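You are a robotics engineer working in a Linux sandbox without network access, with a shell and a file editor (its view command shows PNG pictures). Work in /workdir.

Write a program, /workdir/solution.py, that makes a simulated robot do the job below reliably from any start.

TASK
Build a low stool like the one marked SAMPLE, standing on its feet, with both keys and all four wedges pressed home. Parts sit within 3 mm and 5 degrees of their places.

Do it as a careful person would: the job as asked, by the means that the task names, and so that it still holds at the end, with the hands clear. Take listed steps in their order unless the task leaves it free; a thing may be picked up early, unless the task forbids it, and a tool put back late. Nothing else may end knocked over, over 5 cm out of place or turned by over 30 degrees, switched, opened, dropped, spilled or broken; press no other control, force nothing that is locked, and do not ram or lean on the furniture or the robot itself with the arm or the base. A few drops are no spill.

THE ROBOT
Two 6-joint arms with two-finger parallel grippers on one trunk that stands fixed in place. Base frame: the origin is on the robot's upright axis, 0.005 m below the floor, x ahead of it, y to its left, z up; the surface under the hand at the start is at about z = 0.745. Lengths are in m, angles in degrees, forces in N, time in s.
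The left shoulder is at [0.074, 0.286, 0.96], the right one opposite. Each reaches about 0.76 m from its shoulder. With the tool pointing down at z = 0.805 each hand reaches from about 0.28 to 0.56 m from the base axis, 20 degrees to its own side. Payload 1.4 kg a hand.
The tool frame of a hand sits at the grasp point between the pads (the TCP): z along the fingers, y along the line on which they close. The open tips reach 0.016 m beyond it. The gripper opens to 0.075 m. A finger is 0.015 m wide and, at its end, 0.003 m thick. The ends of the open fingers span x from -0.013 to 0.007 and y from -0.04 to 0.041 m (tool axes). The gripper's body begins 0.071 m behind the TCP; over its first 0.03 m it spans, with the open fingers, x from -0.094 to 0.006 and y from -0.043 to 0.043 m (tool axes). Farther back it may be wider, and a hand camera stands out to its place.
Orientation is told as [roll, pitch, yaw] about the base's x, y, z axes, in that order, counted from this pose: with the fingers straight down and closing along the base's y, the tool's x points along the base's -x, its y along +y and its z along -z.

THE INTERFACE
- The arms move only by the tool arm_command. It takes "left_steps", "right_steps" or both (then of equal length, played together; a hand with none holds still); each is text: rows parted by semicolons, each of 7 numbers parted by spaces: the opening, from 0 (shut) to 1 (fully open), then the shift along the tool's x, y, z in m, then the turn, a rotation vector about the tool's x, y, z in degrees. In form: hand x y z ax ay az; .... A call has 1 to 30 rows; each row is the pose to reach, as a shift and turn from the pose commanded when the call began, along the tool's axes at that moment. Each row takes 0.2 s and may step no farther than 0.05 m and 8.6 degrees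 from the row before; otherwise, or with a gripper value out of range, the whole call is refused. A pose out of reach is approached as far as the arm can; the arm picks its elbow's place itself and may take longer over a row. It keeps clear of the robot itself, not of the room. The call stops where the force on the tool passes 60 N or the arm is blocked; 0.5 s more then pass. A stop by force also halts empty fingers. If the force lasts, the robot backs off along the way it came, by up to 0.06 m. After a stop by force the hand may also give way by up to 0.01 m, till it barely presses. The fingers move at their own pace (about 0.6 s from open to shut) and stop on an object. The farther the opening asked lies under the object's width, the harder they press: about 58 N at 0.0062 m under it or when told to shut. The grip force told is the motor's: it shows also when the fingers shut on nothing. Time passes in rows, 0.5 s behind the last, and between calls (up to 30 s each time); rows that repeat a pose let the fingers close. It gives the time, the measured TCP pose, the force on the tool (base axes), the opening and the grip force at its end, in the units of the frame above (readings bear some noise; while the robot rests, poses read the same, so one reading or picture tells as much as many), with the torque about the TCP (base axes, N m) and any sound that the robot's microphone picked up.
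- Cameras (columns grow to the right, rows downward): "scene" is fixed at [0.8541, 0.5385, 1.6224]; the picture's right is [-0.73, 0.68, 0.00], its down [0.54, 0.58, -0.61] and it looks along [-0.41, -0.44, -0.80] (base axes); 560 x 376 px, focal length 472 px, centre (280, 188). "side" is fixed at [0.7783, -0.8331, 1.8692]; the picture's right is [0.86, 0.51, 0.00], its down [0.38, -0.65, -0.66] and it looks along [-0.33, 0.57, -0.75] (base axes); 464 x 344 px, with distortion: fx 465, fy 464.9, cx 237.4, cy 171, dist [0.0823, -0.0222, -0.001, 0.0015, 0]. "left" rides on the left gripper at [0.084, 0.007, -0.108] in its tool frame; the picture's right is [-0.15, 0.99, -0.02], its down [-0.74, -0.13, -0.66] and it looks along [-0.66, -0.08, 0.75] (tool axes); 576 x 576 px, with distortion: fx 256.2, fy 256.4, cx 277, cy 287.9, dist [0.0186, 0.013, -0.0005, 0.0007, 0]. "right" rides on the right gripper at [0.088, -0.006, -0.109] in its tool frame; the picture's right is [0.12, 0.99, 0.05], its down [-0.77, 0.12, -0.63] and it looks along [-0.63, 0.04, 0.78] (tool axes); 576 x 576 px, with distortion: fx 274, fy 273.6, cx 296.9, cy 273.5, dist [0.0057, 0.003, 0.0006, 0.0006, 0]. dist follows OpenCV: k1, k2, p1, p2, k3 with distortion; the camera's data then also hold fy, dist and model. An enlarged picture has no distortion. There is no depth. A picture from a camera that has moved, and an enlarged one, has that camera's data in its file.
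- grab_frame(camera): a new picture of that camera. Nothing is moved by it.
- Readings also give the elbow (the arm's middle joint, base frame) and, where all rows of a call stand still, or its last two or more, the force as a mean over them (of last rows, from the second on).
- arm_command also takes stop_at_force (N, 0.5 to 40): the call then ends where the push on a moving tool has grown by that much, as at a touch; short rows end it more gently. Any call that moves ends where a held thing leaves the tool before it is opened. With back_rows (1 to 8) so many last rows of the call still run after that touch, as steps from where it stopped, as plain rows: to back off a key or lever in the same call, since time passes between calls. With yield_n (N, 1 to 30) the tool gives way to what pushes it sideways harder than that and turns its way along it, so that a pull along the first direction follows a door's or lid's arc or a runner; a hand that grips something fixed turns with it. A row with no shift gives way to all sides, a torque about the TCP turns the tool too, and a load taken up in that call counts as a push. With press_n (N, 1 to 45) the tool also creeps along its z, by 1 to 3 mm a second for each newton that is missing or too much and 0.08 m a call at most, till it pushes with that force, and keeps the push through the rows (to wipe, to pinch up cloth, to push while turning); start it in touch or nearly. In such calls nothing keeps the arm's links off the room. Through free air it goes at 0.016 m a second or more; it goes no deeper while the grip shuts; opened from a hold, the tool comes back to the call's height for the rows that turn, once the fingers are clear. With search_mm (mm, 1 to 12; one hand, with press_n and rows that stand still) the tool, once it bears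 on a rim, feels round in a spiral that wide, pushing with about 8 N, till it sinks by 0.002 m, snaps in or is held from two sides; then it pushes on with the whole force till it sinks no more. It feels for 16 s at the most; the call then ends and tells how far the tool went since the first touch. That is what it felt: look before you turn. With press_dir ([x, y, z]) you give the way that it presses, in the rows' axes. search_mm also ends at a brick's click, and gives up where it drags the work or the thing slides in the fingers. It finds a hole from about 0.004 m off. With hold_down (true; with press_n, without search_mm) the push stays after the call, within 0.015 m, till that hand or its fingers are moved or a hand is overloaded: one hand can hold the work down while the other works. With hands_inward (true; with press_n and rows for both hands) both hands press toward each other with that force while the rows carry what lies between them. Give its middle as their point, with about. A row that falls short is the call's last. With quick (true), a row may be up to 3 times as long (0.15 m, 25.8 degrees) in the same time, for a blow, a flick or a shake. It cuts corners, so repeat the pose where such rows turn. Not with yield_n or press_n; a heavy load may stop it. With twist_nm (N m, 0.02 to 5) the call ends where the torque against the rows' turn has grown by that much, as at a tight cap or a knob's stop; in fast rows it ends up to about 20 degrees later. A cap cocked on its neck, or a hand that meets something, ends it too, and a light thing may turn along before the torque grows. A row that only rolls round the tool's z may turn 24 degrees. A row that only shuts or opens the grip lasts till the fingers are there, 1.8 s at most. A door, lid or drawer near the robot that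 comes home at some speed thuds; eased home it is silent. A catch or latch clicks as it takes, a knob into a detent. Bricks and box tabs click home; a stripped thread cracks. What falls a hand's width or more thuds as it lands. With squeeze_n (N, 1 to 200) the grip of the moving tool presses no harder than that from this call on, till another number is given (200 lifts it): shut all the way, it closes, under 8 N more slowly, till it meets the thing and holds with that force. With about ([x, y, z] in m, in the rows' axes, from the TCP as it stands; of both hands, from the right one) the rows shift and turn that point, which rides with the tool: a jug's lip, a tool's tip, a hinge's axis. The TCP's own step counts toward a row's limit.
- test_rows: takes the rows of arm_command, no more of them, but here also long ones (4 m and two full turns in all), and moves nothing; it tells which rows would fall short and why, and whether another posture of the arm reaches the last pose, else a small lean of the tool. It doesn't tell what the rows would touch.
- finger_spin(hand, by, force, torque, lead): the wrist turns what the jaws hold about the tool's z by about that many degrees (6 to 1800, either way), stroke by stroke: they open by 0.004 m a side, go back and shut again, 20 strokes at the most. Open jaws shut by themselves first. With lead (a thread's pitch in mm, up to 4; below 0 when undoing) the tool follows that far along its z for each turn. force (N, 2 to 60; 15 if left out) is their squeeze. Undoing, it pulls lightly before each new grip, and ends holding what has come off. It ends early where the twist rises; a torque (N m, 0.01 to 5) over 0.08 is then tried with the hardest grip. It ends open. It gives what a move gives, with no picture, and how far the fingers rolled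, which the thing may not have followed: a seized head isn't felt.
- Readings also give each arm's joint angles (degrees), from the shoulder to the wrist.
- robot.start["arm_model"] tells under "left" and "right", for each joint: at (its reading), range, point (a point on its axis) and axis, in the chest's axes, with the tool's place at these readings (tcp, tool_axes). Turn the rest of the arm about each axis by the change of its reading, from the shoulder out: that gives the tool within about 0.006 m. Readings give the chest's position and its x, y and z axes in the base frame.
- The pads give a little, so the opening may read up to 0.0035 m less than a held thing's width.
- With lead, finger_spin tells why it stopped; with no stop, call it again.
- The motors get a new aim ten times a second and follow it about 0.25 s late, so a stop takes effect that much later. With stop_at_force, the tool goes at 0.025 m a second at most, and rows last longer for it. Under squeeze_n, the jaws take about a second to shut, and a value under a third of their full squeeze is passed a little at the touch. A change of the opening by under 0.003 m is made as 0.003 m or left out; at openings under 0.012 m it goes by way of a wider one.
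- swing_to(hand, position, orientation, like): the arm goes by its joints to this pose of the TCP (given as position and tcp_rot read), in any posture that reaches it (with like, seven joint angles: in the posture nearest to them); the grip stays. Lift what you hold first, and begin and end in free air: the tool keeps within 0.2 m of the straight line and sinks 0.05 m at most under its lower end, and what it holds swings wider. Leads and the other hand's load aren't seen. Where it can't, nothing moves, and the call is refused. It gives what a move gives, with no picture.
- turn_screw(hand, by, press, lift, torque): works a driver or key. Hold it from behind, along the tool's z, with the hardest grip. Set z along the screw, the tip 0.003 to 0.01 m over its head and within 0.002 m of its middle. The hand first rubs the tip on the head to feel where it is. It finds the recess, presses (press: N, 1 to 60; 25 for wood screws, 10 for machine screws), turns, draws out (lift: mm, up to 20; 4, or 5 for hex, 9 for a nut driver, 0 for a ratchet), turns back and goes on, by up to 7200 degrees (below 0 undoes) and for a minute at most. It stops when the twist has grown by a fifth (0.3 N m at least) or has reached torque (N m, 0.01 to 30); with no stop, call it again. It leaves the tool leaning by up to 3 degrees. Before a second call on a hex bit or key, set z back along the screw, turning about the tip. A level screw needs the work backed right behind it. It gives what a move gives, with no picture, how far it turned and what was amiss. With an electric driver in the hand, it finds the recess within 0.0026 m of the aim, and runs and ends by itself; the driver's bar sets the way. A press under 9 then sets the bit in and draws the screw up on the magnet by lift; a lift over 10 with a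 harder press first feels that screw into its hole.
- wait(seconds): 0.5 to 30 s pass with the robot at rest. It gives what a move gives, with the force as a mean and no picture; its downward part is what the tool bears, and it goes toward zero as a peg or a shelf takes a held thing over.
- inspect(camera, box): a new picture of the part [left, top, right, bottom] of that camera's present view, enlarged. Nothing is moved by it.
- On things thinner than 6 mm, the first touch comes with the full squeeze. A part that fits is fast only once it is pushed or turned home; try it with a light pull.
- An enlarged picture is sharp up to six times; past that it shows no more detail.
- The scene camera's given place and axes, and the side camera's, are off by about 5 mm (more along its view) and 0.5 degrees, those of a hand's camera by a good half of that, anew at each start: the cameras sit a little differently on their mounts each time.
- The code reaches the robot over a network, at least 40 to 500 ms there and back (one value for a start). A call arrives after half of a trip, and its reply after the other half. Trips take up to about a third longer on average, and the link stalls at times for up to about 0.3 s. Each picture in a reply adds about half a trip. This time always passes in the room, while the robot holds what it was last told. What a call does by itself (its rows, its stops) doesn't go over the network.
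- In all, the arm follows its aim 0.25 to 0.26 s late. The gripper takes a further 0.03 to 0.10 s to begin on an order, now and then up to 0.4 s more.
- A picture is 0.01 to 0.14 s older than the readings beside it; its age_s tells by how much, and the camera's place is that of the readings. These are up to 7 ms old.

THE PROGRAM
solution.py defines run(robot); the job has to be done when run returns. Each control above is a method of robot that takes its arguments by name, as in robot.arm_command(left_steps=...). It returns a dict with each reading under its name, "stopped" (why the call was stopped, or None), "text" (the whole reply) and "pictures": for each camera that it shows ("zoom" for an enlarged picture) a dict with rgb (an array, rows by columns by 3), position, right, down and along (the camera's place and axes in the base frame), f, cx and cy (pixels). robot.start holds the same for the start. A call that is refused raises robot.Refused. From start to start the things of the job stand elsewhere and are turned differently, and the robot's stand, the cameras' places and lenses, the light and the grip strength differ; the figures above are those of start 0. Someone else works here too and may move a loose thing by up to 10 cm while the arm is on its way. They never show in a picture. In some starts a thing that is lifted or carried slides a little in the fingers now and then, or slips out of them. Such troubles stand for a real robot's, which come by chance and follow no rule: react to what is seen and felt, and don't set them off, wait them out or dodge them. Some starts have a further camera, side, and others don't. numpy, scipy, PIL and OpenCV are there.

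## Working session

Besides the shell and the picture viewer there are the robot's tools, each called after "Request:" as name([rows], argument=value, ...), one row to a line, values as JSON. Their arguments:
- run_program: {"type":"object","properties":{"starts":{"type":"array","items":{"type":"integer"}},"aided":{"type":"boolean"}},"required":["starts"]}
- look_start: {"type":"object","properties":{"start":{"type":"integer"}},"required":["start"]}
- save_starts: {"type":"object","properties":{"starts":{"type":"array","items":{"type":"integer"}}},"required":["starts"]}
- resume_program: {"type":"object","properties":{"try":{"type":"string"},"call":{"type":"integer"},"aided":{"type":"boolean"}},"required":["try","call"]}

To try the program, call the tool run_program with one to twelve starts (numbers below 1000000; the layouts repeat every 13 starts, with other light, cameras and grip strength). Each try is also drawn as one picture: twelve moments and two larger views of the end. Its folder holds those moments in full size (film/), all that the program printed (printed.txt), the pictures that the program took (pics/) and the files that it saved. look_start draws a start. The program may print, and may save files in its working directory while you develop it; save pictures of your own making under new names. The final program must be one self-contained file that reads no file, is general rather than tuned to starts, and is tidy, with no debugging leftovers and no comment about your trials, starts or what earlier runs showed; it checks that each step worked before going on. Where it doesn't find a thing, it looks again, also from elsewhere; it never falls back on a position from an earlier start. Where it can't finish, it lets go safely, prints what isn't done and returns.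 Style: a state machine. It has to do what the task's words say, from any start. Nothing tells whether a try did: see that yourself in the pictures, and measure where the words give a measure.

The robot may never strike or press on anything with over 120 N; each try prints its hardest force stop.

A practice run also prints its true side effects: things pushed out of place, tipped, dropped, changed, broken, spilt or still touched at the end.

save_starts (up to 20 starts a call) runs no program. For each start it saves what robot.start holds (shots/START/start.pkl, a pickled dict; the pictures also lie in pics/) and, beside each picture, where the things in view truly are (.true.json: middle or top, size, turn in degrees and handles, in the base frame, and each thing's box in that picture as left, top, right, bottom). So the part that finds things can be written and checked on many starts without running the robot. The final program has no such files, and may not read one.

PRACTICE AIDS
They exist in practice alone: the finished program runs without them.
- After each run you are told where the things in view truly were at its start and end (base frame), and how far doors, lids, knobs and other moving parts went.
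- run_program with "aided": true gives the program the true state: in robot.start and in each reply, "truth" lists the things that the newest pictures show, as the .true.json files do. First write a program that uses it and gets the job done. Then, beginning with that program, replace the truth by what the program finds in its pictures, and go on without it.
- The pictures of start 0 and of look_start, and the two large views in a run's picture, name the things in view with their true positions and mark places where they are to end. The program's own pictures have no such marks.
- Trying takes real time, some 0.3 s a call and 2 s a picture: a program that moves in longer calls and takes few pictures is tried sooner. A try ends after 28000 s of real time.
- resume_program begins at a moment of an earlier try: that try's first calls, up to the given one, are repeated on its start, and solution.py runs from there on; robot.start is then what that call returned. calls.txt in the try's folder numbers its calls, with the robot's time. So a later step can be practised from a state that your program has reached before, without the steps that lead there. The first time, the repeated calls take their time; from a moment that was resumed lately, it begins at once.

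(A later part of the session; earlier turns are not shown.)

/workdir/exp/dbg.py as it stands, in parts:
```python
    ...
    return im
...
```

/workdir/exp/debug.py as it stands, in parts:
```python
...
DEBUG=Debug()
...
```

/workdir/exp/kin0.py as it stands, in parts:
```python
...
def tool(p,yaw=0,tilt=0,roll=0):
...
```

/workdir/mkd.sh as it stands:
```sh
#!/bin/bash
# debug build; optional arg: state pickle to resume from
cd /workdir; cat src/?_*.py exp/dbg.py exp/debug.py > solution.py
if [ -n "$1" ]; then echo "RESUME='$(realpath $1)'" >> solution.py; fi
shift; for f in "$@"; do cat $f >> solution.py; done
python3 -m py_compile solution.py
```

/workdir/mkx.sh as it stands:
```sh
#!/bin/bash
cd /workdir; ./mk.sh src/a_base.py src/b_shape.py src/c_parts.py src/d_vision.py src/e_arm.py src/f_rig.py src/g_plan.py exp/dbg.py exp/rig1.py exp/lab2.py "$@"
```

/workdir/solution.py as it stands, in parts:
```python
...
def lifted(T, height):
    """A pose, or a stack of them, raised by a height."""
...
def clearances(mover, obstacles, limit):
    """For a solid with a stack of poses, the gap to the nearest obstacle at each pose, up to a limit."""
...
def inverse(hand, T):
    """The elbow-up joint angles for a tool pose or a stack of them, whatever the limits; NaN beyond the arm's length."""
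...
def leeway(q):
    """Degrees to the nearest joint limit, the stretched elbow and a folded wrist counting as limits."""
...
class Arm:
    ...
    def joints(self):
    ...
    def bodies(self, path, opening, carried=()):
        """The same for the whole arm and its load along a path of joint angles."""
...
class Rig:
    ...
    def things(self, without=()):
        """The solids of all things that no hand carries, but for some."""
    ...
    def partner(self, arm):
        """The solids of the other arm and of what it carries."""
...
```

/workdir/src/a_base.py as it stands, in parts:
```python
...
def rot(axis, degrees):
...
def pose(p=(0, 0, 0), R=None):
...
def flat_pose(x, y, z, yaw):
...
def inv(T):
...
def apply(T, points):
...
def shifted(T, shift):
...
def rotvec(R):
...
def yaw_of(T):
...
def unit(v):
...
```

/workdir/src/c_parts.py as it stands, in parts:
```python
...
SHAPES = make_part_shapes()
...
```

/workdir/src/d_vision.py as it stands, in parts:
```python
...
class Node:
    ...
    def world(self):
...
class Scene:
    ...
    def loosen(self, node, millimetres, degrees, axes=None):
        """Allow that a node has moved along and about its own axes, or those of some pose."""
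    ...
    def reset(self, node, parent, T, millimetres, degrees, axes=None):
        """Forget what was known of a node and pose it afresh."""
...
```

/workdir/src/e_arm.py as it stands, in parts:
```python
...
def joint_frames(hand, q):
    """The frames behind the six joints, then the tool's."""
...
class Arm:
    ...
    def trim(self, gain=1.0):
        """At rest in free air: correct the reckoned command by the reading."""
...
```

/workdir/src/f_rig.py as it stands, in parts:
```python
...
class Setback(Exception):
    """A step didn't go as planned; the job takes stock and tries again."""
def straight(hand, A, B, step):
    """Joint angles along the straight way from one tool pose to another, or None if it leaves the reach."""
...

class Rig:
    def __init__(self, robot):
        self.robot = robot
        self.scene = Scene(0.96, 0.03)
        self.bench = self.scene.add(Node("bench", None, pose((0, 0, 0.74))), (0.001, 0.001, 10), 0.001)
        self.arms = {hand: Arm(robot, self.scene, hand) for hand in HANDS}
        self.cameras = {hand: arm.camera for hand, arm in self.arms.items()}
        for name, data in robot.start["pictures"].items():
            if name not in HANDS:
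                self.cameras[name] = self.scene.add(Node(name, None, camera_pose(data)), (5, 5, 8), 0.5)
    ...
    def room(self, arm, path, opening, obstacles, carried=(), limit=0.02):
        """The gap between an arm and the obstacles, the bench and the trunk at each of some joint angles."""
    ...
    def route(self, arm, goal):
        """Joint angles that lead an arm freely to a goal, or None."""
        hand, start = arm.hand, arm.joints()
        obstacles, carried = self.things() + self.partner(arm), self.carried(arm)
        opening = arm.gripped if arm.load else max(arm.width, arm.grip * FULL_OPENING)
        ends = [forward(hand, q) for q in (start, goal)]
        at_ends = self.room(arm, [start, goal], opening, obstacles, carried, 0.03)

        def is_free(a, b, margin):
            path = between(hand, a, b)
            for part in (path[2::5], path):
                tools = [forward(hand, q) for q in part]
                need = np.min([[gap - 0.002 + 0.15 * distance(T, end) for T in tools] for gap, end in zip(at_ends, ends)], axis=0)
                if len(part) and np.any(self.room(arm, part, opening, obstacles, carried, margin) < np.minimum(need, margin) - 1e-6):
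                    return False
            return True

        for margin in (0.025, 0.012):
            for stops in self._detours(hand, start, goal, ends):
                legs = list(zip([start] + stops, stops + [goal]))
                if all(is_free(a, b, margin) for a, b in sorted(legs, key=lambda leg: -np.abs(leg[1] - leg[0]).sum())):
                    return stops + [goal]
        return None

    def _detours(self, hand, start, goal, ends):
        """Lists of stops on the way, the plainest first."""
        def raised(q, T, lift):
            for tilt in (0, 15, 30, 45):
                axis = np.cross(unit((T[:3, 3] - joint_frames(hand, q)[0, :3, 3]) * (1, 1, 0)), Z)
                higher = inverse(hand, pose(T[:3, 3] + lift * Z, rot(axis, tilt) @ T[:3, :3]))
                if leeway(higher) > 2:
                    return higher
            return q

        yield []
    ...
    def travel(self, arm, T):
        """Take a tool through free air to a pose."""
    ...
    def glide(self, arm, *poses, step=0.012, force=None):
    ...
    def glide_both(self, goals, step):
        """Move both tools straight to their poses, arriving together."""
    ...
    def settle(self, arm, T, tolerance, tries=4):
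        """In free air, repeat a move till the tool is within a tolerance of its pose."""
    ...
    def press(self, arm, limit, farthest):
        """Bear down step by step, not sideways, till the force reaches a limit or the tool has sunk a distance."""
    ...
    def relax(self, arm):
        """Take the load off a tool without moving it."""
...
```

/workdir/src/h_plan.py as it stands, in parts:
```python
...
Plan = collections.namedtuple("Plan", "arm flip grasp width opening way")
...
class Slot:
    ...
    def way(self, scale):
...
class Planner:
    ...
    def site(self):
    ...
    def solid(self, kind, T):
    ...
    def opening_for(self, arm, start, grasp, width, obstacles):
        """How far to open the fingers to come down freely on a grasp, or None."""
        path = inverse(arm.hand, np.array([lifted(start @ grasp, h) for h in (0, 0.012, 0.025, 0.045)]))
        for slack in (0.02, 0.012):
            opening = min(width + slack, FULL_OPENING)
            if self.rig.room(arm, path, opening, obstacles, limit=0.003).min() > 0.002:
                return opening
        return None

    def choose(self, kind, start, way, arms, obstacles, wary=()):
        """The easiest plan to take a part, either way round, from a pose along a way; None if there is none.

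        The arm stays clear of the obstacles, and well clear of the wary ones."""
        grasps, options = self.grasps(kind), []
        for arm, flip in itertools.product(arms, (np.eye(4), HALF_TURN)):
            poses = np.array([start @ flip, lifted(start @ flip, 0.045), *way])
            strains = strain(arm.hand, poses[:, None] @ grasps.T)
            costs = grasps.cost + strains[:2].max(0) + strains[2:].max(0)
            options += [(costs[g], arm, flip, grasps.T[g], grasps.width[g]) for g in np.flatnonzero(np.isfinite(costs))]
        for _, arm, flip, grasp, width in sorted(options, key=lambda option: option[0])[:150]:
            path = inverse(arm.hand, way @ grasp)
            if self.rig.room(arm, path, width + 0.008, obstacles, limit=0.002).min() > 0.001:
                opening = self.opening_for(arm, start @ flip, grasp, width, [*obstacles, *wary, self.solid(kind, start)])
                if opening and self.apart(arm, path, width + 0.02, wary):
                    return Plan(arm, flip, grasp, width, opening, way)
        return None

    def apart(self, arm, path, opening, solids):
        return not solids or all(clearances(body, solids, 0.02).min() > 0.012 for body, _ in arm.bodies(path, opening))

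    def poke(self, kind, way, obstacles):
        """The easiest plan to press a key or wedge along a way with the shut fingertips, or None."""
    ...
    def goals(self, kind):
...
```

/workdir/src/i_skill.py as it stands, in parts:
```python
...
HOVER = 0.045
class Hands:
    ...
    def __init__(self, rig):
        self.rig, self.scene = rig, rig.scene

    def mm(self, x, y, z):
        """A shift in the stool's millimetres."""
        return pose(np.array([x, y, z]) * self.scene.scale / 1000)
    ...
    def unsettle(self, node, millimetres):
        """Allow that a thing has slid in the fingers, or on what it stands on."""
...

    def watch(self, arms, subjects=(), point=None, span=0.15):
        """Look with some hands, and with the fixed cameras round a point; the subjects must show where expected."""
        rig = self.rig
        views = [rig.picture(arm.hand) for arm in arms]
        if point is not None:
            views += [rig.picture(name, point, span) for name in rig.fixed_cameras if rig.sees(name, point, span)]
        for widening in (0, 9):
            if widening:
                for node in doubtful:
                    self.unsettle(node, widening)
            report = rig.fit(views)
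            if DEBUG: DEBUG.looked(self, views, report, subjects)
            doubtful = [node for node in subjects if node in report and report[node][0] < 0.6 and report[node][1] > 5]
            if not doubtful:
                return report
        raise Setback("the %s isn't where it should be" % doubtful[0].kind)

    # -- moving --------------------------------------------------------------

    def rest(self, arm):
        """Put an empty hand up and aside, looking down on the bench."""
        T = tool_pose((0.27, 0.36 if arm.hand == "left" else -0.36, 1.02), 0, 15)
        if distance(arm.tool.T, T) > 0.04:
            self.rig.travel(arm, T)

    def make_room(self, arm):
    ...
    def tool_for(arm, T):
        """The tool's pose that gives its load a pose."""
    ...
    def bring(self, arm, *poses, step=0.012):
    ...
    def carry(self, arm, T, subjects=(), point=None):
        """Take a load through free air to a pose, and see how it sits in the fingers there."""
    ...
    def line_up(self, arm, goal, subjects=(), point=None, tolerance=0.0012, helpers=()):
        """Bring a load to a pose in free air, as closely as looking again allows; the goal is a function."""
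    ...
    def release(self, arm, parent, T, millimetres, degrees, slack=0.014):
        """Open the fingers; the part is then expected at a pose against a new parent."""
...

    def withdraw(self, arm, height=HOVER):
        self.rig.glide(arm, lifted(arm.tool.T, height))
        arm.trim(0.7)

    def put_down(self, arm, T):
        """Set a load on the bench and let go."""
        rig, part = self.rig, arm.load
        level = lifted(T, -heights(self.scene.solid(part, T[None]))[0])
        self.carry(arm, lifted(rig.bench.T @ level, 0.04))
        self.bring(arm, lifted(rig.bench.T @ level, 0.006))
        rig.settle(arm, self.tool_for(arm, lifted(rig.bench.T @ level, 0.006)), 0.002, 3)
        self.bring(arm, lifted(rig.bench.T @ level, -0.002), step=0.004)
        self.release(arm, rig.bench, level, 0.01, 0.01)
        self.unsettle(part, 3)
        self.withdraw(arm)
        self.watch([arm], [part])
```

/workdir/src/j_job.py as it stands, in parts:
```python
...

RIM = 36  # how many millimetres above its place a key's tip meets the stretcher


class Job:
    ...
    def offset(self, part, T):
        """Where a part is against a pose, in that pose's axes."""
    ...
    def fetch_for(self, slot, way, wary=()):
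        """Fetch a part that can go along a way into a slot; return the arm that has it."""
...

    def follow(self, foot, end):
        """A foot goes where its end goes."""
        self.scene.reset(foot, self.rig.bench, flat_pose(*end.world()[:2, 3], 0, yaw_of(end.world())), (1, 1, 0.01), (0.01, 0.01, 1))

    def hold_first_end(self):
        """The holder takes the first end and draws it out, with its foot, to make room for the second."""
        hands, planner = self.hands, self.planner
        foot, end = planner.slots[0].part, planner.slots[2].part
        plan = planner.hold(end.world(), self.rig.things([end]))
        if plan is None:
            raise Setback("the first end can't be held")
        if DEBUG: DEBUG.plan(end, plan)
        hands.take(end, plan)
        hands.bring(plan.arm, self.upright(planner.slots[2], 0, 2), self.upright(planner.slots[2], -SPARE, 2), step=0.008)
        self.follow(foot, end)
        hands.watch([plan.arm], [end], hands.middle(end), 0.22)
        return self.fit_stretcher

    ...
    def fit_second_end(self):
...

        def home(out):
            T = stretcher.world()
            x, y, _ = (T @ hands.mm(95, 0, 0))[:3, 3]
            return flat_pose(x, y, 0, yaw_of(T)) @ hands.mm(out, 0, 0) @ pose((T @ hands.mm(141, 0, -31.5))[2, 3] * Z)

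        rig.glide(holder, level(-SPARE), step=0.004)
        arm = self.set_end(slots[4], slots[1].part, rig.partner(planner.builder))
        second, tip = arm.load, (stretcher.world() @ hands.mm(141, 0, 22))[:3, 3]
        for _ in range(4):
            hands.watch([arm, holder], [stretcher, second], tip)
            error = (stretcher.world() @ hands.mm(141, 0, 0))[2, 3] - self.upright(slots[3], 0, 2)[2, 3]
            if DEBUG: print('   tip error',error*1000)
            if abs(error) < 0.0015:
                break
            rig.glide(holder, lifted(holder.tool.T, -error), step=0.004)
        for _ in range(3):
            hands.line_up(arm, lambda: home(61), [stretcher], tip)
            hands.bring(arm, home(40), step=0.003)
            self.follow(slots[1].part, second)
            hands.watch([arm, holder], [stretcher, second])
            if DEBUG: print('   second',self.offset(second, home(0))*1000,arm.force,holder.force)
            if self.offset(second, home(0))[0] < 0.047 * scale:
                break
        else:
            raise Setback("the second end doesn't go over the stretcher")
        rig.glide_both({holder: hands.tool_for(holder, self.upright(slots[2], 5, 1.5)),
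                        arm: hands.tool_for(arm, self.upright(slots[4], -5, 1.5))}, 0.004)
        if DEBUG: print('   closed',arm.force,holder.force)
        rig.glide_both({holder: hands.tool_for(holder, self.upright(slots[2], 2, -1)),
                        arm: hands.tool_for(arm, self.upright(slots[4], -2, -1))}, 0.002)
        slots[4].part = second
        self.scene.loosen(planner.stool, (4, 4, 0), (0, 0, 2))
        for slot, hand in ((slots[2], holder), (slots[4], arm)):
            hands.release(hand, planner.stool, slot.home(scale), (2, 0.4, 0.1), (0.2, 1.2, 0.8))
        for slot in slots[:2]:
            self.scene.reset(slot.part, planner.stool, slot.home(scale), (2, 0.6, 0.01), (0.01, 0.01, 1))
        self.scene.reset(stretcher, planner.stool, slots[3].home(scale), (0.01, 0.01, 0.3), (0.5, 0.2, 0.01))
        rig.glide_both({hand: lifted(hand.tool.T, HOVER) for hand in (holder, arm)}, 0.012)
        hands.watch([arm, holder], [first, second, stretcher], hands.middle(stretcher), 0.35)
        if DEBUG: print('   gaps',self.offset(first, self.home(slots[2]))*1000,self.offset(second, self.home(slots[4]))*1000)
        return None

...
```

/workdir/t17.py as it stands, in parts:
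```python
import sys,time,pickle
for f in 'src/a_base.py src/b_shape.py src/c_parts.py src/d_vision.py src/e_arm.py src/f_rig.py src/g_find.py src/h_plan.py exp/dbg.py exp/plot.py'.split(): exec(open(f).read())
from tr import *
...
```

View /workdir/runs/021_start1/film.png

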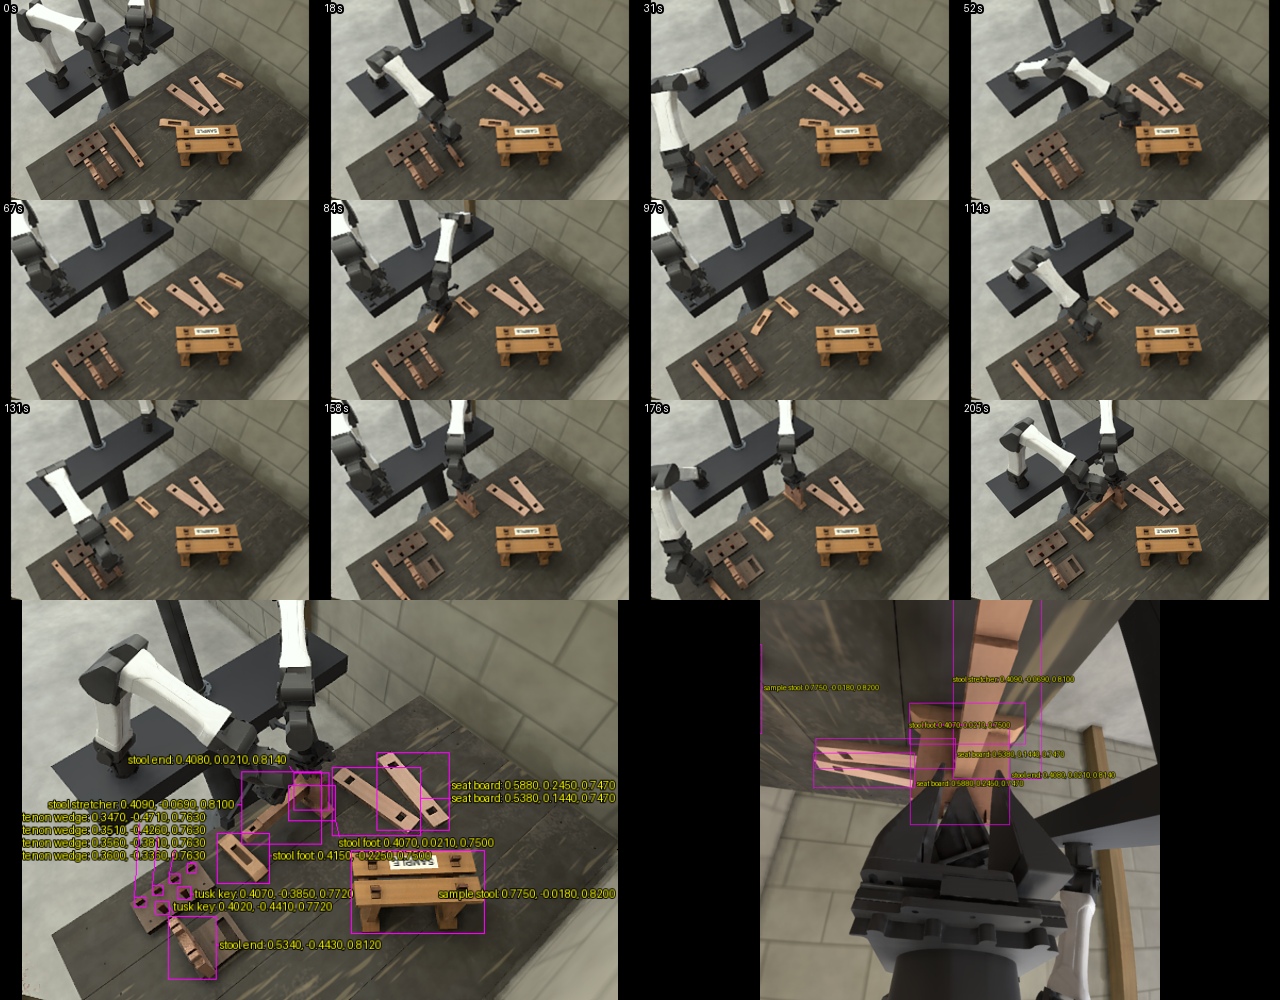

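```bash
cd /workdir && cat runs/021_start1/printed.txt | head -70; tail -8 runs/021_start0/calls.txt | cut -c1-900
```

```text
true floor 0.738 scale 0.9428571428571428
STATE survey call 0 real 0 scale 0.960 floor 740.0
  look 0 [6]    low: 
STATE choose_site call 6 real 8 scale 0.950 floor 737.1
sites 636 [19.8 19.9 19.9 20.  20. ]
  move stretcher right aside [ 0.5 -0.5] -177 tilt 16 at [ 0.  0. 19.]
  move foot right slot [ 0.4 -0. ] -90 tilt 32 at [  0.  -19.   10.5]
  move foot left aside [ 0.4 -0.2] 18 tilt 32 at [ 0.  19.  10.5]
  move foot right slot [ 0.4 -0.2] -90 tilt 0 at [0.  0.  8.5]
STATE clear_site call 6 real 13 scale 0.950 floor 737.1
 PLAN stretcher right at [ 0.  0. 19.] close y tilt 16 to [ 462.7 -544.   737.1] -177
  look 1 [8] stretcher 0.95/96 e[-2.3 -3.1  2.9] z0.0 t0   low: 
  look 2 [10] stretcher 0.95/160 e[-2.4 -3.1  3.1] z0.0 t0   low: 
  look 3 [14] stretcher 0.92/117 e[-2.9 -0.1  2.6] z42.0 t0   low: 
  look 4 [16] stretcher 0.95/117 e[-6.1  0.2  3.6] z36.0 t1   low: 
  look 5 [23] stretcher 0.89/106 e[-6.1  0.2  3.3] z0.0 t0   low: 
STATE clear_site call 23 real 39 scale 0.943 floor 741.6
 PLAN foot right at [  0.  -18.9  10.5] close x tilt 32 to [410.  -45.4 741.6] -90
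  look 6 [25] foot 0.95/128 e[-1.9 -1.1  2.7] z0.0 t0   low: 
  look 7 [27] foot 0.95/121 e[-2.  -0.7  2.8] z0.0 t0   low: 
  look 8 [31] foot 0.99/106 e[-3.  -1.1  2.8] z41.0 t1   low: 
  look 9 [33] foot 0.98/101 e[-2.5  0.9  3.5] z39.0 t1   low: 
  look 10 [38] foot 0.93/134 e[-3.5  1.1  2.4] z0.0 t0   low: 
STATE clear_site call 38 real 58 scale 0.942 floor 741.1
 PLAN foot left at [ 0.  18.8 10.5] close x tilt 32 to [ 384.  -193.2  741.1] 18
  look 11 [41] foot 0.92/80 e[ 0.7 -2.7  2.1] z0.0 t0   low: board:0.19/5
  look 12 [43] foot 0.97/84 e[ 0.6 -2.8  2.1] z0.0 t0   low: sample:0.45/79
  look 13 [47] foot 0.99/73 e[-0.2 -2.8  3. ] z43.0 t0   low: sample:0.54/68
  look 14 [49] foot 0.95/69 e[-3.2  4.2  3.6] z30.0 t2   low: foot:0.00/30
  look 15 [55] foot 0.97/83 e[-2.9  2.9  1.4] z0.0 t0   low: foot:0.00/34
STATE clear_site call 55 real 85 scale 0.942 floor 740.1
 PLAN foot right at [0.  0.  8.5] close x tilt 0 to [ 410.  -224.4  740.1] -90
  look 16 [58] foot 0.95/145 e[-3.   0.5  1.3] z0.0 t0   low: 
  look 17 [60] foot 0.98/158 e[-2.8  0.7  1.4] z0.0 t0   low: 
  look 18 [64] foot 0.98/143 e[-3.1  0.4  1.8] z45.0 t0   low: 
  look 19 [66] foot 0.94/144 e[-3.6 -0.2  1.9] z40.0 t0   low: 
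  look 20 [72] foot 0.92/148 e[-3.1 -0.   1.6] z0.0 t0   low: 
STATE clear_site call 72 real 111 scale 0.942 floor 740.3
STATE stand_first_end call 72 real 111 scale 0.942 floor 740.3
 PLAN end right at [ 0.   0.  84.8] close x tilt 16 to [413.6 -47.1 762.9] -90
  look 21 [74] end 0.90/126 e[-5.4 -1.8  1.2] z4.0 t0   low: 
  look 22 [76] end 0.90/143 e[-5.5 -1.8  1.2] z4.0 t0   low: 
  look 23 [82] end 0.85/140 e[-5.9 -1.7  1.8] z46.0 t1   low: 
  look 24 [84] end 0.79/115 e[-2.1 -0.5  1.3] z40.0 t1 | foot 0.97/42 e[-1.6 -0.4  0.8] z0.0 t0   low: 
  look 25 [88] end 0.90/287 e[-0.9 -0.3  1.4] z25.0 t0 | foot 0.97/285 e[-1.6 -0.4  0.8] z0.0 t0   low: 
  look 26 [93] end 0.82/105 e[-1.6 -0.   1.2] z7.0 t0 | foot 0.92/54 e[-0.8 -0.5  0.8] z0.0 t0   low: 
  look 27 [97] end 0.84/101 e[-1.4  0.1  0.9] z6.0 t0   low: 
STATE hold_first_end call 97 real 147 scale 0.941 floor 739.6
 PLAN end left at [ 0.   0.  84.7] close x tilt 24 to [414.5  15.2 762.2] -91
  look 28 [100] end 0.94/69 e[-1.5  0.3  0.7] z6.0 t0   low: 
  look 29 [102] end 0.92/91 e[-1.6  0.3  0.7] z6.0 t0   low: 
  look 30 [108] end 0.88/228 e[ 0.  -0.4  1. ] z7.0 t1   low: 
STATE fit_stretcher call 108 real 161 scale 0.941 floor 739.3
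 PLAN stretcher right at [23.5  0.  18.8] close y tilt 32 to [406.5 -72.8 793.5] -90
  look 31 [110] stretcher 0.99/119 e[-7.9  0.3  1.2] z0.0 t0   low: 
  look 32 [112] stretcher 0.98/157 e[-7.9  0.3  1.1] z0.0 t0   low: 
  look 33 [116] stretcher 0.91/145 e[-8.1 -0.7  1.8] z43.0 t0   low: 
  look 34 [118] stretcher 0.89/117 e[-2.4  0.2  1.2] z57.0 t2   low: 
  look 35 [120] end 0.88/144 e[-0.9 -0.3  1.1] z7.0 t1   low: 
  look 36 [124] stretcher 0.93/282 e[-2.9 -0.2  1.1] z53.0 t1 | end 0.89/159 e[-0.9 -0.3  1.3] z7.0 t1   low: 
  look 37 [128] stretcher 0.94/209 e[-1.6  0.6  0.8] z54.0 t1 | end 0.87/72 e[-0.5 -0.3  0.7] z6.0 t1   low: foot:0.26/94 foot:0.55/39
   stretcher [45.1  0.2  1.9] [-3.1 -1.5 -0.1] [ 2.8 -3.  -1.8]
  look 38 [131] stretcher 0.91/221 e[-1.6  0.3  0.7] z53.0 t1 | end 0.88/76 e[-0.7 -0.4  1.7] z6.0 t1   low: foot:0.28/101 foot:0.13/18
   stretcher [ 0.2 -0.1  0.3] [-3.9 -2.5  0.7] [ 3.7 -2.4 -2.2]
  look 39 [139] stretcher 0.91/340 e[-1.1 -0.5  1.2] z44.0 t3   low: foot:0.18/198 end rack:0.11/11
STATE fit_second_end call 139 real 226 scale 0.941 floor 739.4
 PLAN end right at [ 0.   0.  84.7] close x tilt 16 to [ 411.8 -224.8  762. ] -90
Traceback (most recent call last):
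62 111.8 s arm_command
63 115.0 s arm_command
64 115.3 s grab_frame
65 117.2 s arm_command
66 117.3 s grab_frame
67 119.2 s arm_command
68 121.4 s arm_command
69 123.1 s arm_command
```

View /workdir/runs/021_start0/film.png

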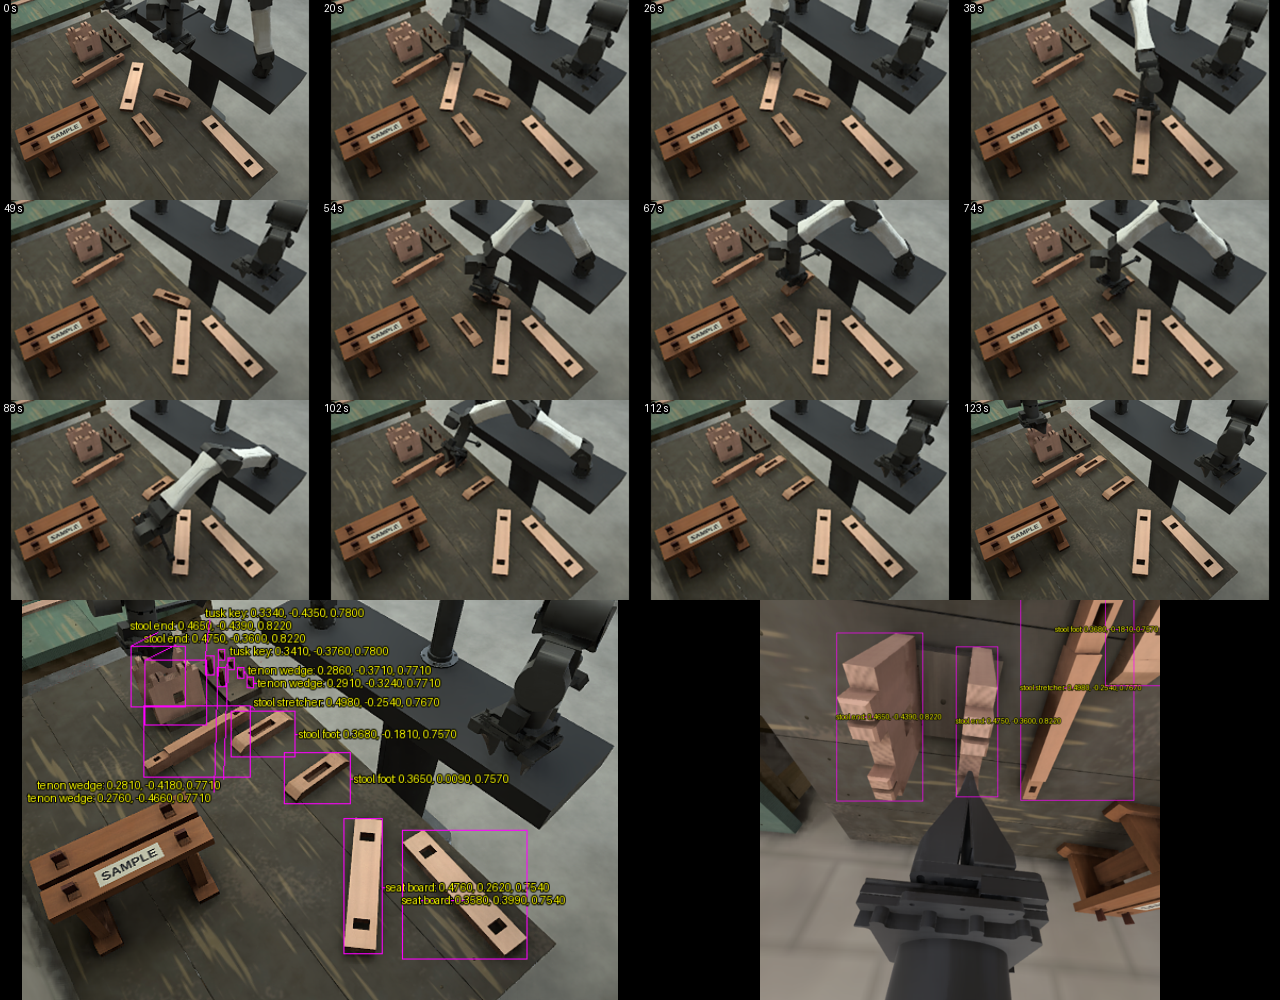

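View /workdir/runs/021_start1/look039.jpg

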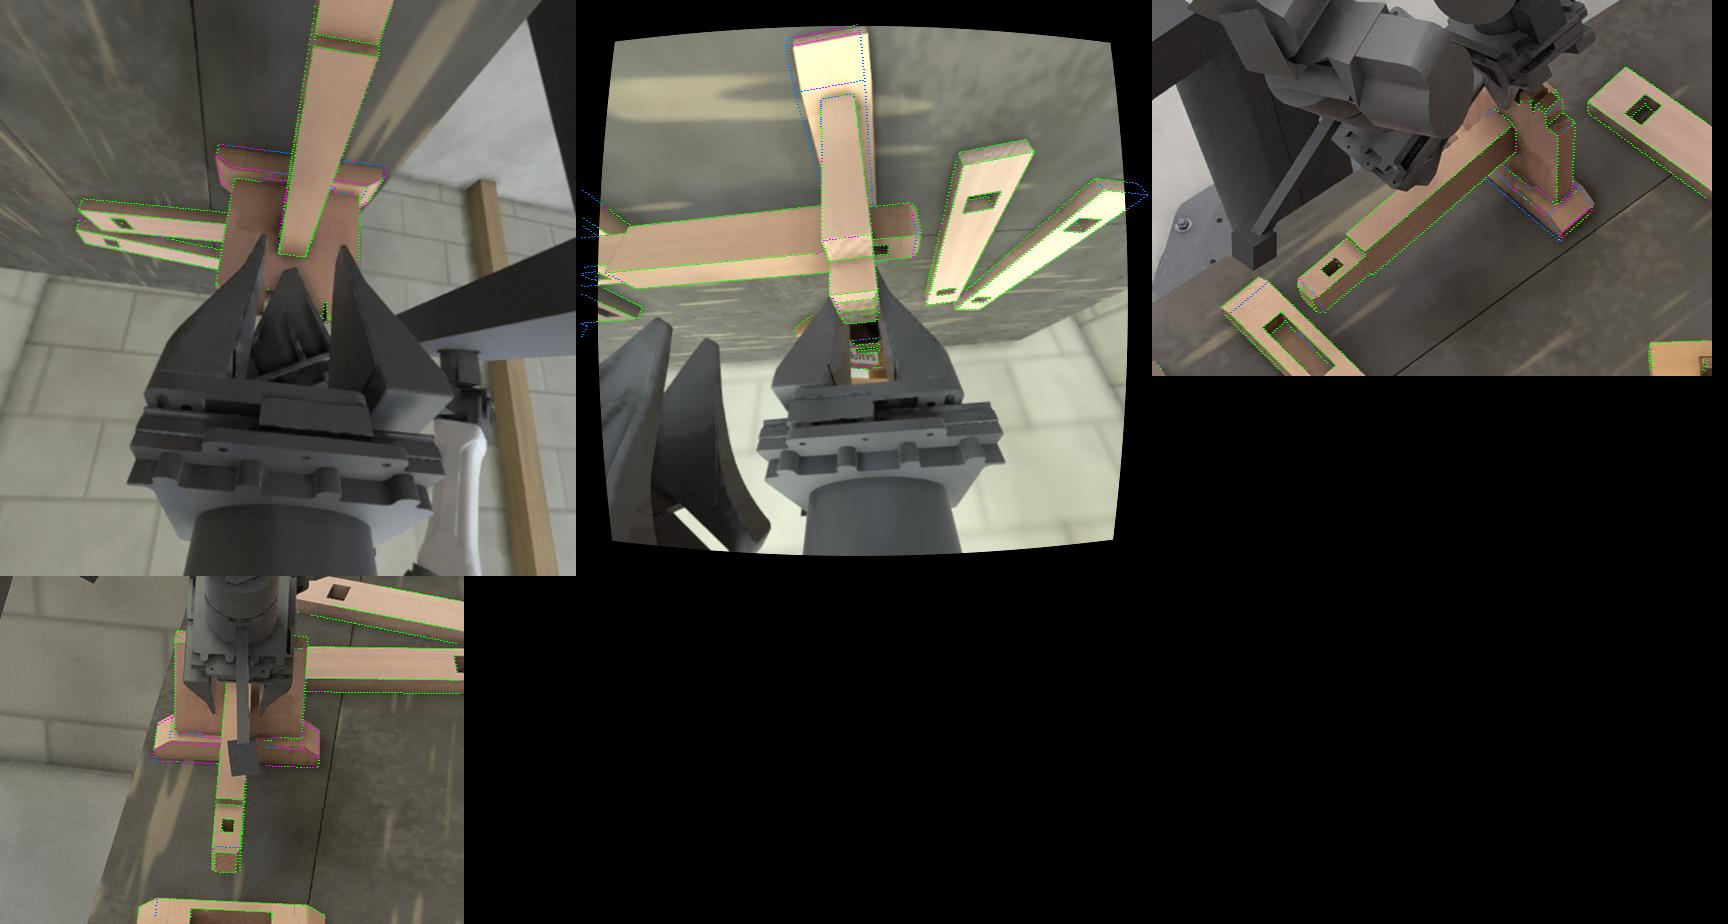

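```bash
cd /workdir && cat > off.py <<'EOF'
"""offline helper: load the debug build and a state pickle"""
import os
os.environ['OMP_NUM_THREADS']=os.environ['OPENBLAS_NUM_THREADS']='1'
import sys,runpy,types
def env(path=None):
    src=''.join(open(f).read() for f in sorted(__import__('glob').glob('/workdir/src/?_*.py'))+['/workdir/exp/dbg.py','/workdir/exp/debug.py'])
    g={'__name__':'<run_path>'}; exec(compile(src,'solution.py','exec'),g)
    if path:
        class R: start={}; Refused=Exception
        spy=g['Spy'](R()); g['job'],g['state']=g['load'](path,spy)
    return g
EOF
cat > t20.py <<'EOF'
import off; globals().update({k:v for k,v in off.env('runs/021_start1/state_139.pkl').items() if k!='__name__'})
rig=job.rig; pl=job.planner; arm=pl.builder
q=arm.joints(); print(q, leeway(q))
for h in (0,.02,.04,.08,.12):
  qq=inverse(arm.hand,lifted(arm.tool.T,h-0.06))
  print(h-0.06,leeway(qq),[ (round(1000*clearances(b,rig.partner(arm),0.05)[0]), round(1000*clearances(b,rig.things(),0.05)[0])) for b,e in arm.bodies([qq],arm.width)])
EOF
python3 t20.py
```

```text
[ 23.4  24.   98.2  44.5  60.6 -62.9] 35.099924803616005
-0.06 38.499037638131426 [(3, 50), (10, 50), (18, 50), (50, 50), (29, 50), (24, 50)]
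-0.039999999999999994 37.539496097852435 [(4, 50), (9, 50), (17, 50), (50, 50), (30, 50), (24, 50)]
-0.019999999999999997 36.40728789036818 [(14, 50), (14, 50), (14, 50), (50, 50), (33, 50), (24, 50)]
0.020000000000000004 33.6127910033628 [(7, 50), (3, 50), (-8, 50), (50, 50), (40, 50), (24, 50)]
0.06 30.064240017265604 [(7, 50), (-19, 50), (-12, 50), (50, 50), (45, 50), (32, 50)]
```

```bash
cd /workdir && python3 - <<'EOF'
p='src/f_rig.py'; s=open(p).read()
a=s.index("        for margin in (0.025, 0.012):\n            for stops"); b=s.index("    # -- moving ---")
s=s[:a]+'''        for margin in (0.025, 0.012):
            for level in min(T[2, 3] for T in ends) + np.array([0, 0.04, 0.08, 0.12, 0.17, 0.22, 0.28]):
                stops = [displaced(hand, q, (level - T[2, 3]) * Z) for q, T in zip((start, goal), ends) if level > T[2, 3]]
                legs = sorted(itertools.pairwise([start, *stops, goal]), key=lambda leg: -np.abs(leg[1] - leg[0]).sum())
                if all(is_free(a, b, margin) for a, b in legs):
                    return stops + [goal]
            shifts = self.random.normal((0, 0, 0.07), (0.06, 0.06, 0.05), (24, 3))
            exits = [[far for far in (displaced(hand, q, shift) for shift in shifts) if is_free(q, far, margin)] or [q]
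                     for q in (start, goal)]
            for attempt in range(50):
                first, last = (self.random.choice(options) for options in exits)
                middle = (first + last) / 2 + (attempt > 20) * self.random.normal((0, -20, 5, 0, 0, 0), (15, 15, 20, 20, 10, 30))
                if leeway(middle) > 2 and is_free(first, middle, margin) and is_free(middle, last, margin):
                    return [first, middle, last, goal]
        return None

'''+s[b:]
s=s.replace('''class Rig:
''','''def displaced(hand, q, shift):
    """Joint angles that shift the tool, leaning it outward if its reach calls for that."""
    frames = joint_frames(hand, q)
    axis = np.cross(unit((frames[-1, :3, 3] - frames[0, :3, 3]) * (1, 1, 0)), Z)
    for tilt in (0, 15, 30, 45):
        moved = inverse(hand, pose(frames[-1, :3, 3] + shift, rot(axis, tilt) @ frames[-1, :3, :3]))
        if leeway(moved) > 2:
            return moved
    return q


class Rig:
''')
open(p,'w').write(s)

p='src/h_plan.py'; s=open(p).read()
s=s.replace('''        for _, arm, flip, grasp, width in sorted(options, key=lambda option: option[0])[:150]:
            path = inverse(arm.hand, way @ grasp)
            if self.rig.room(arm, path, width + 0.008, obstacles, limit=0.002).min() > 0.001:
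                opening = self.opening_for(arm, start @ flip, grasp, width, [*obstacles, *wary, self.solid(kind, start)])
                if opening and self.apart(arm, path, width + 0.02, wary):
                    return Plan(arm, flip, grasp, width, opening, way)
        return None

    def apart(self, arm, path, opening, solids):
        return not solids or all(clearances(body, solids, 0.02).min() > 0.012 for body, _ in arm.bodies(path, opening))
''','''        best = np.inf, None
        for cost, arm, flip, grasp, width in sorted(options, key=lambda option: option[0])[:150]:
            path = inverse(arm.hand, way @ grasp)
            if cost < best[0] and self.rig.room(arm, path, width + 0.008, obstacles, limit=0.002).min() > 0.001:
                opening = self.opening_for(arm, start @ flip, grasp, width, [*obstacles, *wary, self.solid(kind, start)])
                gap = min(clearances(body, wary, 0.05).min() for body, _ in arm.bodies(path, width + 0.02))
                if opening and gap > 0.012 and cost + 40 * (0.05 - gap) < best[0]:
                    best = cost + 40 * (0.05 - gap), Plan(arm, flip, grasp, width, opening, way)
        return best[1]
''')
open(p,'w').write(s)

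p='src/i_skill.py'; s=open(p).read()
s=s.replace('''        self.rig, self.scene = rig, rig.scene

    def mm''','''        self.rig, self.scene = rig, rig.scene
        self.towed = {}

    def mm''')
s=s.replace('''        for widening in (0, 9):
''','''        self.follow()
        for widening in (0, 9):
''')
s=s.replace('''    def watch(self''','''    def follow(self):
        """A foot goes where the end that stands in it goes."""
        for foot, end in self.towed.items():
            T = end.world()
            self.scene.reset(foot, self.rig.bench, flat_pose(*T[:2, 3], 0, yaw_of(T)), (1, 1, 0), (0, 0, 1))

    def watch(self''')
s=s.replace('''    def withdraw(self, arm, height=HOVER):
        self.rig.glide(arm, lifted(arm.tool.T, height))
        arm.trim(0.7)
''','''    def withdraw(self, arm, height=HOVER):
        """Raise an empty hand, on a slant where that gives it more room."""
        rig, T = self.rig, arm.tool.T
        obstacles = rig.things() + rig.partner(arm)

        def goal(slant):
            return shifted(T, height * (Z + slant * np.cross(T[:3, 1], Z)))

        def merit(slant):
            path = straight(arm.hand, T, goal(slant), height / 6)
            gaps = [-1] if path is None else rig.room(arm, path, arm.width, obstacles)
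            return min(gaps) + np.mean(gaps) - 0.002 * abs(slant)

        rig.glide(arm, goal(max((0, -0.4, 0.4, -0.9, 0.9), key=merit)))
        arm.trim(0.7)
''')
open(p,'w').write(s)

p='src/j_job.py'; s=open(p).read()
a=s.index("    def follow(self, foot, end):"); b=s.index("    def hold_first_end")
s=s[:a]+s[b:]
s=s.replace("        self.follow(foot, end)\n","        hands.towed[foot] = end\n")
s=s.replace("            self.follow(slots[1].part, second)\n","")
s=s.replace("""        second, tip = arm.load, (stretcher.world() @ hands.mm(141, 0, 22))[:3, 3]
""","""        second, tip = arm.load, (stretcher.world() @ hands.mm(141, 0, 22))[:3, 3]
        hands.towed[slots[1].part] = second
""")
s=s.replace("""        slots[4].part = second
""","""        slots[4].part, hands.towed = second, {}
""")
s=s.replace("""        rig.glide_both({hand: lifted(hand.tool.T, HOVER) for hand in (holder, arm)}, 0.012)
""","""        for hand in (holder, arm):
            hands.withdraw(hand)
""")
s=s.replace('''        return None

    def home(self, slot):
        return self.planner.site @ slot.home(self.scene.scale)
''','''        return self.start_key

    def home(self, slot, host=None):
        """A slot's pose at the site or, more closely, on the part that fills another slot."""
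        scale = self.scene.scale
        return (self.planner.site if host is None else host.part.world() @ inv(host.home(scale))) @ slot.home(scale)

    # -- keys, boards and wedges ---------------------------------------------

    def vacant(self, kind):
        return next(iter(self.planner.goals(kind)), None)

    def jolt(self):
        """Allow that the stool has slid on the bench and that its joints have worked."""
        self.hands.unsettle(self.planner.stool, 1.5)
        for slot in self.planner.slots:
            if slot.part and slot.kind != "stretcher":
                self.scene.loosen(slot.part, (0.4, 0.15, 0.1), (0.1, 0.3, 0.2))

    def start_pin(self, slot, host, rim, tight, lean):
        """Start a key or wedge in its hole: tilted, one edge of its tip dips in and is slid against the wall."""
        hands, scale = self.hands, self.scene.scale
        top, deep = slot.offsets[[0, -1], 2]

        def at(height, aside=0.0, tilt=0.0, out=0.0):
            shift = height * Z + aside * tight + out * np.sign(lean) * X
            return self.home(slot, host) @ hands.mm(*shift) @ pose(R=rot(np.cross(Z, tight), tilt) @ rot(Y, lean))

        arm = self.fetch_for(slot, self.planner.site @ slot.way(scale))
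        pin, mouth = arm.load, at(rim)[:3, 3]
        hands.carry(arm, at(top + 4, out=8), [host.part])
        sides = sorted((1, -1), key=lambda side: -leeway(inverse(arm.hand, hands.tool_for(arm, at(rim, 0, 7 * side)))))
        for side in sides * 3:
            hands.line_up(arm, lambda: at(rim + 5, -2.5 * side, 7 * side), [host.part], mouth)
            if DEBUG: print('   lined up',self.offset(pin, at(rim))*1000,arm.force)
            hands.bring(arm, at(rim - 3, -2.5 * side, 7 * side), at(rim - 4, 3 * side, 7 * side), step=0.0015)
            if DEBUG: print('   slid',self.offset(pin, at(rim))*1000,arm.force)
            hands.bring(arm, at(rim - 7, side), at(rim - 9), step=0.003)
            if DEBUG: print('   straight',self.offset(pin, at(rim))*1000,arm.force)
            self.jolt()
            hands.unsettle(pin, 1)
            hands.watch([arm], [pin, host.part], mouth)
            if DEBUG: print('   seen',self.offset(pin, at(rim))*1000,arm.force)
            if self.offset(pin, at(rim))[2] < -0.004:
                return arm
        raise Setback("the %s doesn't go into its hole" % slot.kind)

    def start_key(self):
        hands, planner = self.hands, self.planner
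        slot = self.vacant("key")
        if slot is None:
            return self.lay_board
        arm = self.start_pin(slot, planner.slots[3], 36, Y, 3 * np.sign(slot.place[0]))
        key = arm.load
        self.rig.relax(arm)
        hands.release(arm, planner.stool, inv(planner.site) @ key.world(), (1, 0.3, 2), (1.5, 3, 1), 0.01)
        hands.withdraw(arm, 0.03)
        self.jolt()
        hands.watch([arm], [key], hands.middle(key))
        if DEBUG: print('   key',self.offset(key, self.home(slot))*1000,np.degrees(rotvec(key.T)))
        slot.part = key
        return self.drive_key

    def drive_key(self):
        rig, hands, planner = self.rig, self.hands, self.planner
        slot = [slot for slot in planner.slots if slot.kind == "key" and slot.part][-1]
        key = slot.part
        length = SHAPES[slot.kind].high[2] * self.scene.scale

        def under_head():
            head = apply(key.world(), length * Z)
            return pose(head - length * Z, planner.site[:3, :3])

        depth = self.offset(key, self.home(slot))[2]
        plan = planner.poke("key", np.array([lifted(under_head(), h) for h in (0.015, 0, -depth)]), rig.things([key]))
        if plan is None:
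            raise Setback("the key's head can't be reached")
        if DEBUG: DEBUG.plan(key, plan)
        arm = plan.arm
        hands.make_room(arm)
        arm.grip = 0.0
        rig.travel(arm, lifted(under_head() @ plan.grasp, 0.015))
        hands.watch([arm], [key])
        rig.glide(arm, lifted(under_head() @ plan.grasp, 0.004))
        rig.settle(arm, lifted(under_head() @ plan.grasp, 0.004), 0.0012)
        rig.press(arm, 42, depth + 0.012)
        rig.relax(arm)
        hands.withdraw(arm, 0.04)
        self.scene.reset(key, planner.stool, slot.home(self.scene.scale), (1.5, 0.3, 8), (1, 3, 1))
        self.jolt()
        hands.watch([arm], [key], hands.middle(key))
        if DEBUG: print('   key',self.offset(key, self.home(slot))*1000,np.degrees(rotvec(key.T)))
        return self.start_key

    def lay_board(self):
        hands, planner, scale = self.hands, self.planner, self.scene.scale
        slot = self.vacant("board")
        if slot is None:
            return self.drive_wedge
        ends = [planner.slots[index].part for index in (2, 4)]

        def home(height=0):
            a, b = ((end.world() @ hands.mm(0, slot.place[1], 110 + height))[:3, 3] for end in ends)
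            return flat_pose(*(a + b) / 2, math.degrees(math.atan2(*(b - a)[1::-1])))

        def proud():
            return max((inv(home()) @ board.world() @ hands.mm(x, 0, 0))[2, 3] for x in (-95, 95))

        arm = self.fetch_for(slot, planner.site @ slot.way(scale))
        board = arm.load
        hands.carry(arm, home(38), ends)
        for _ in range(4):
            hands.line_up(arm, lambda: home(26), ends, home()[:3, 3])
            hands.bring(arm, home(10), step=0.003)
            self.jolt()
            hands.unsettle(board, 1.5)
            hands.watch([arm], [board])
            if DEBUG: print('   board',self.offset(board, home())*1000,proud()*1000,arm.force)
            if proud() < 0.016 * scale:
                break
        else:
            raise Setback("the board doesn't go over its tenons")
        hands.bring(arm, home(-3), step=0.003)
        if DEBUG: print('   board',self.offset(board, home())*1000,proud()*1000,arm.force)
        self.rig.relax(arm)
        hands.release(arm, planner.stool, slot.home(scale), (0.5, 0.5, 1.5), (0.5, 1, 0.3), 0.009)
        hands.withdraw(arm)
        self.jolt()
        hands.watch([arm], [board], home()[:3, 3], 0.3)
        if DEBUG: print('   board',self.offset(board, home())*1000,proud()*1000,arm.force)
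        slot.part = board
        return self.lay_board

    def drive_wedge(self):
        rig, hands, planner = self.rig, self.hands, self.planner
        slot = self.vacant("wedge")
        if slot is None:
            return self.finish
        host = planner.slots[2 if slot.place[0] < 0 else 4]
        arm = self.start_pin(slot, host, 14, X, 0)
        wedge = arm.load
        rig.press(arm, 42, 0.012)
        rig.relax(arm)
        hands.release(arm, planner.stool, slot.home(self.scene.scale), (0.7, 0.5, 4), (2, 2, 2))
        hands.withdraw(arm, 0.03)
        self.jolt()
        hands.watch([arm], [wedge], hands.middle(wedge))
        if DEBUG: print('   wedge',self.offset(wedge, self.home(slot))*1000,np.degrees(rotvec(wedge.T)))
        slot.part = wedge
        return self.drive_wedge

    def finish(self):
        for arm in self.rig.arms.values():
            self.hands.rest(arm)
        return None
''')
s=s.replace("RIM = 36  # how many millimetres above its place a key's tip meets the stretcher\n\n","")
open(p,'w').write(s)
EOF
echo "Hands.towed={}" > exp/x.py; ./mkd.sh runs/021_start1/state_139.pkl exp/x.py
```

```text
(no output)
```

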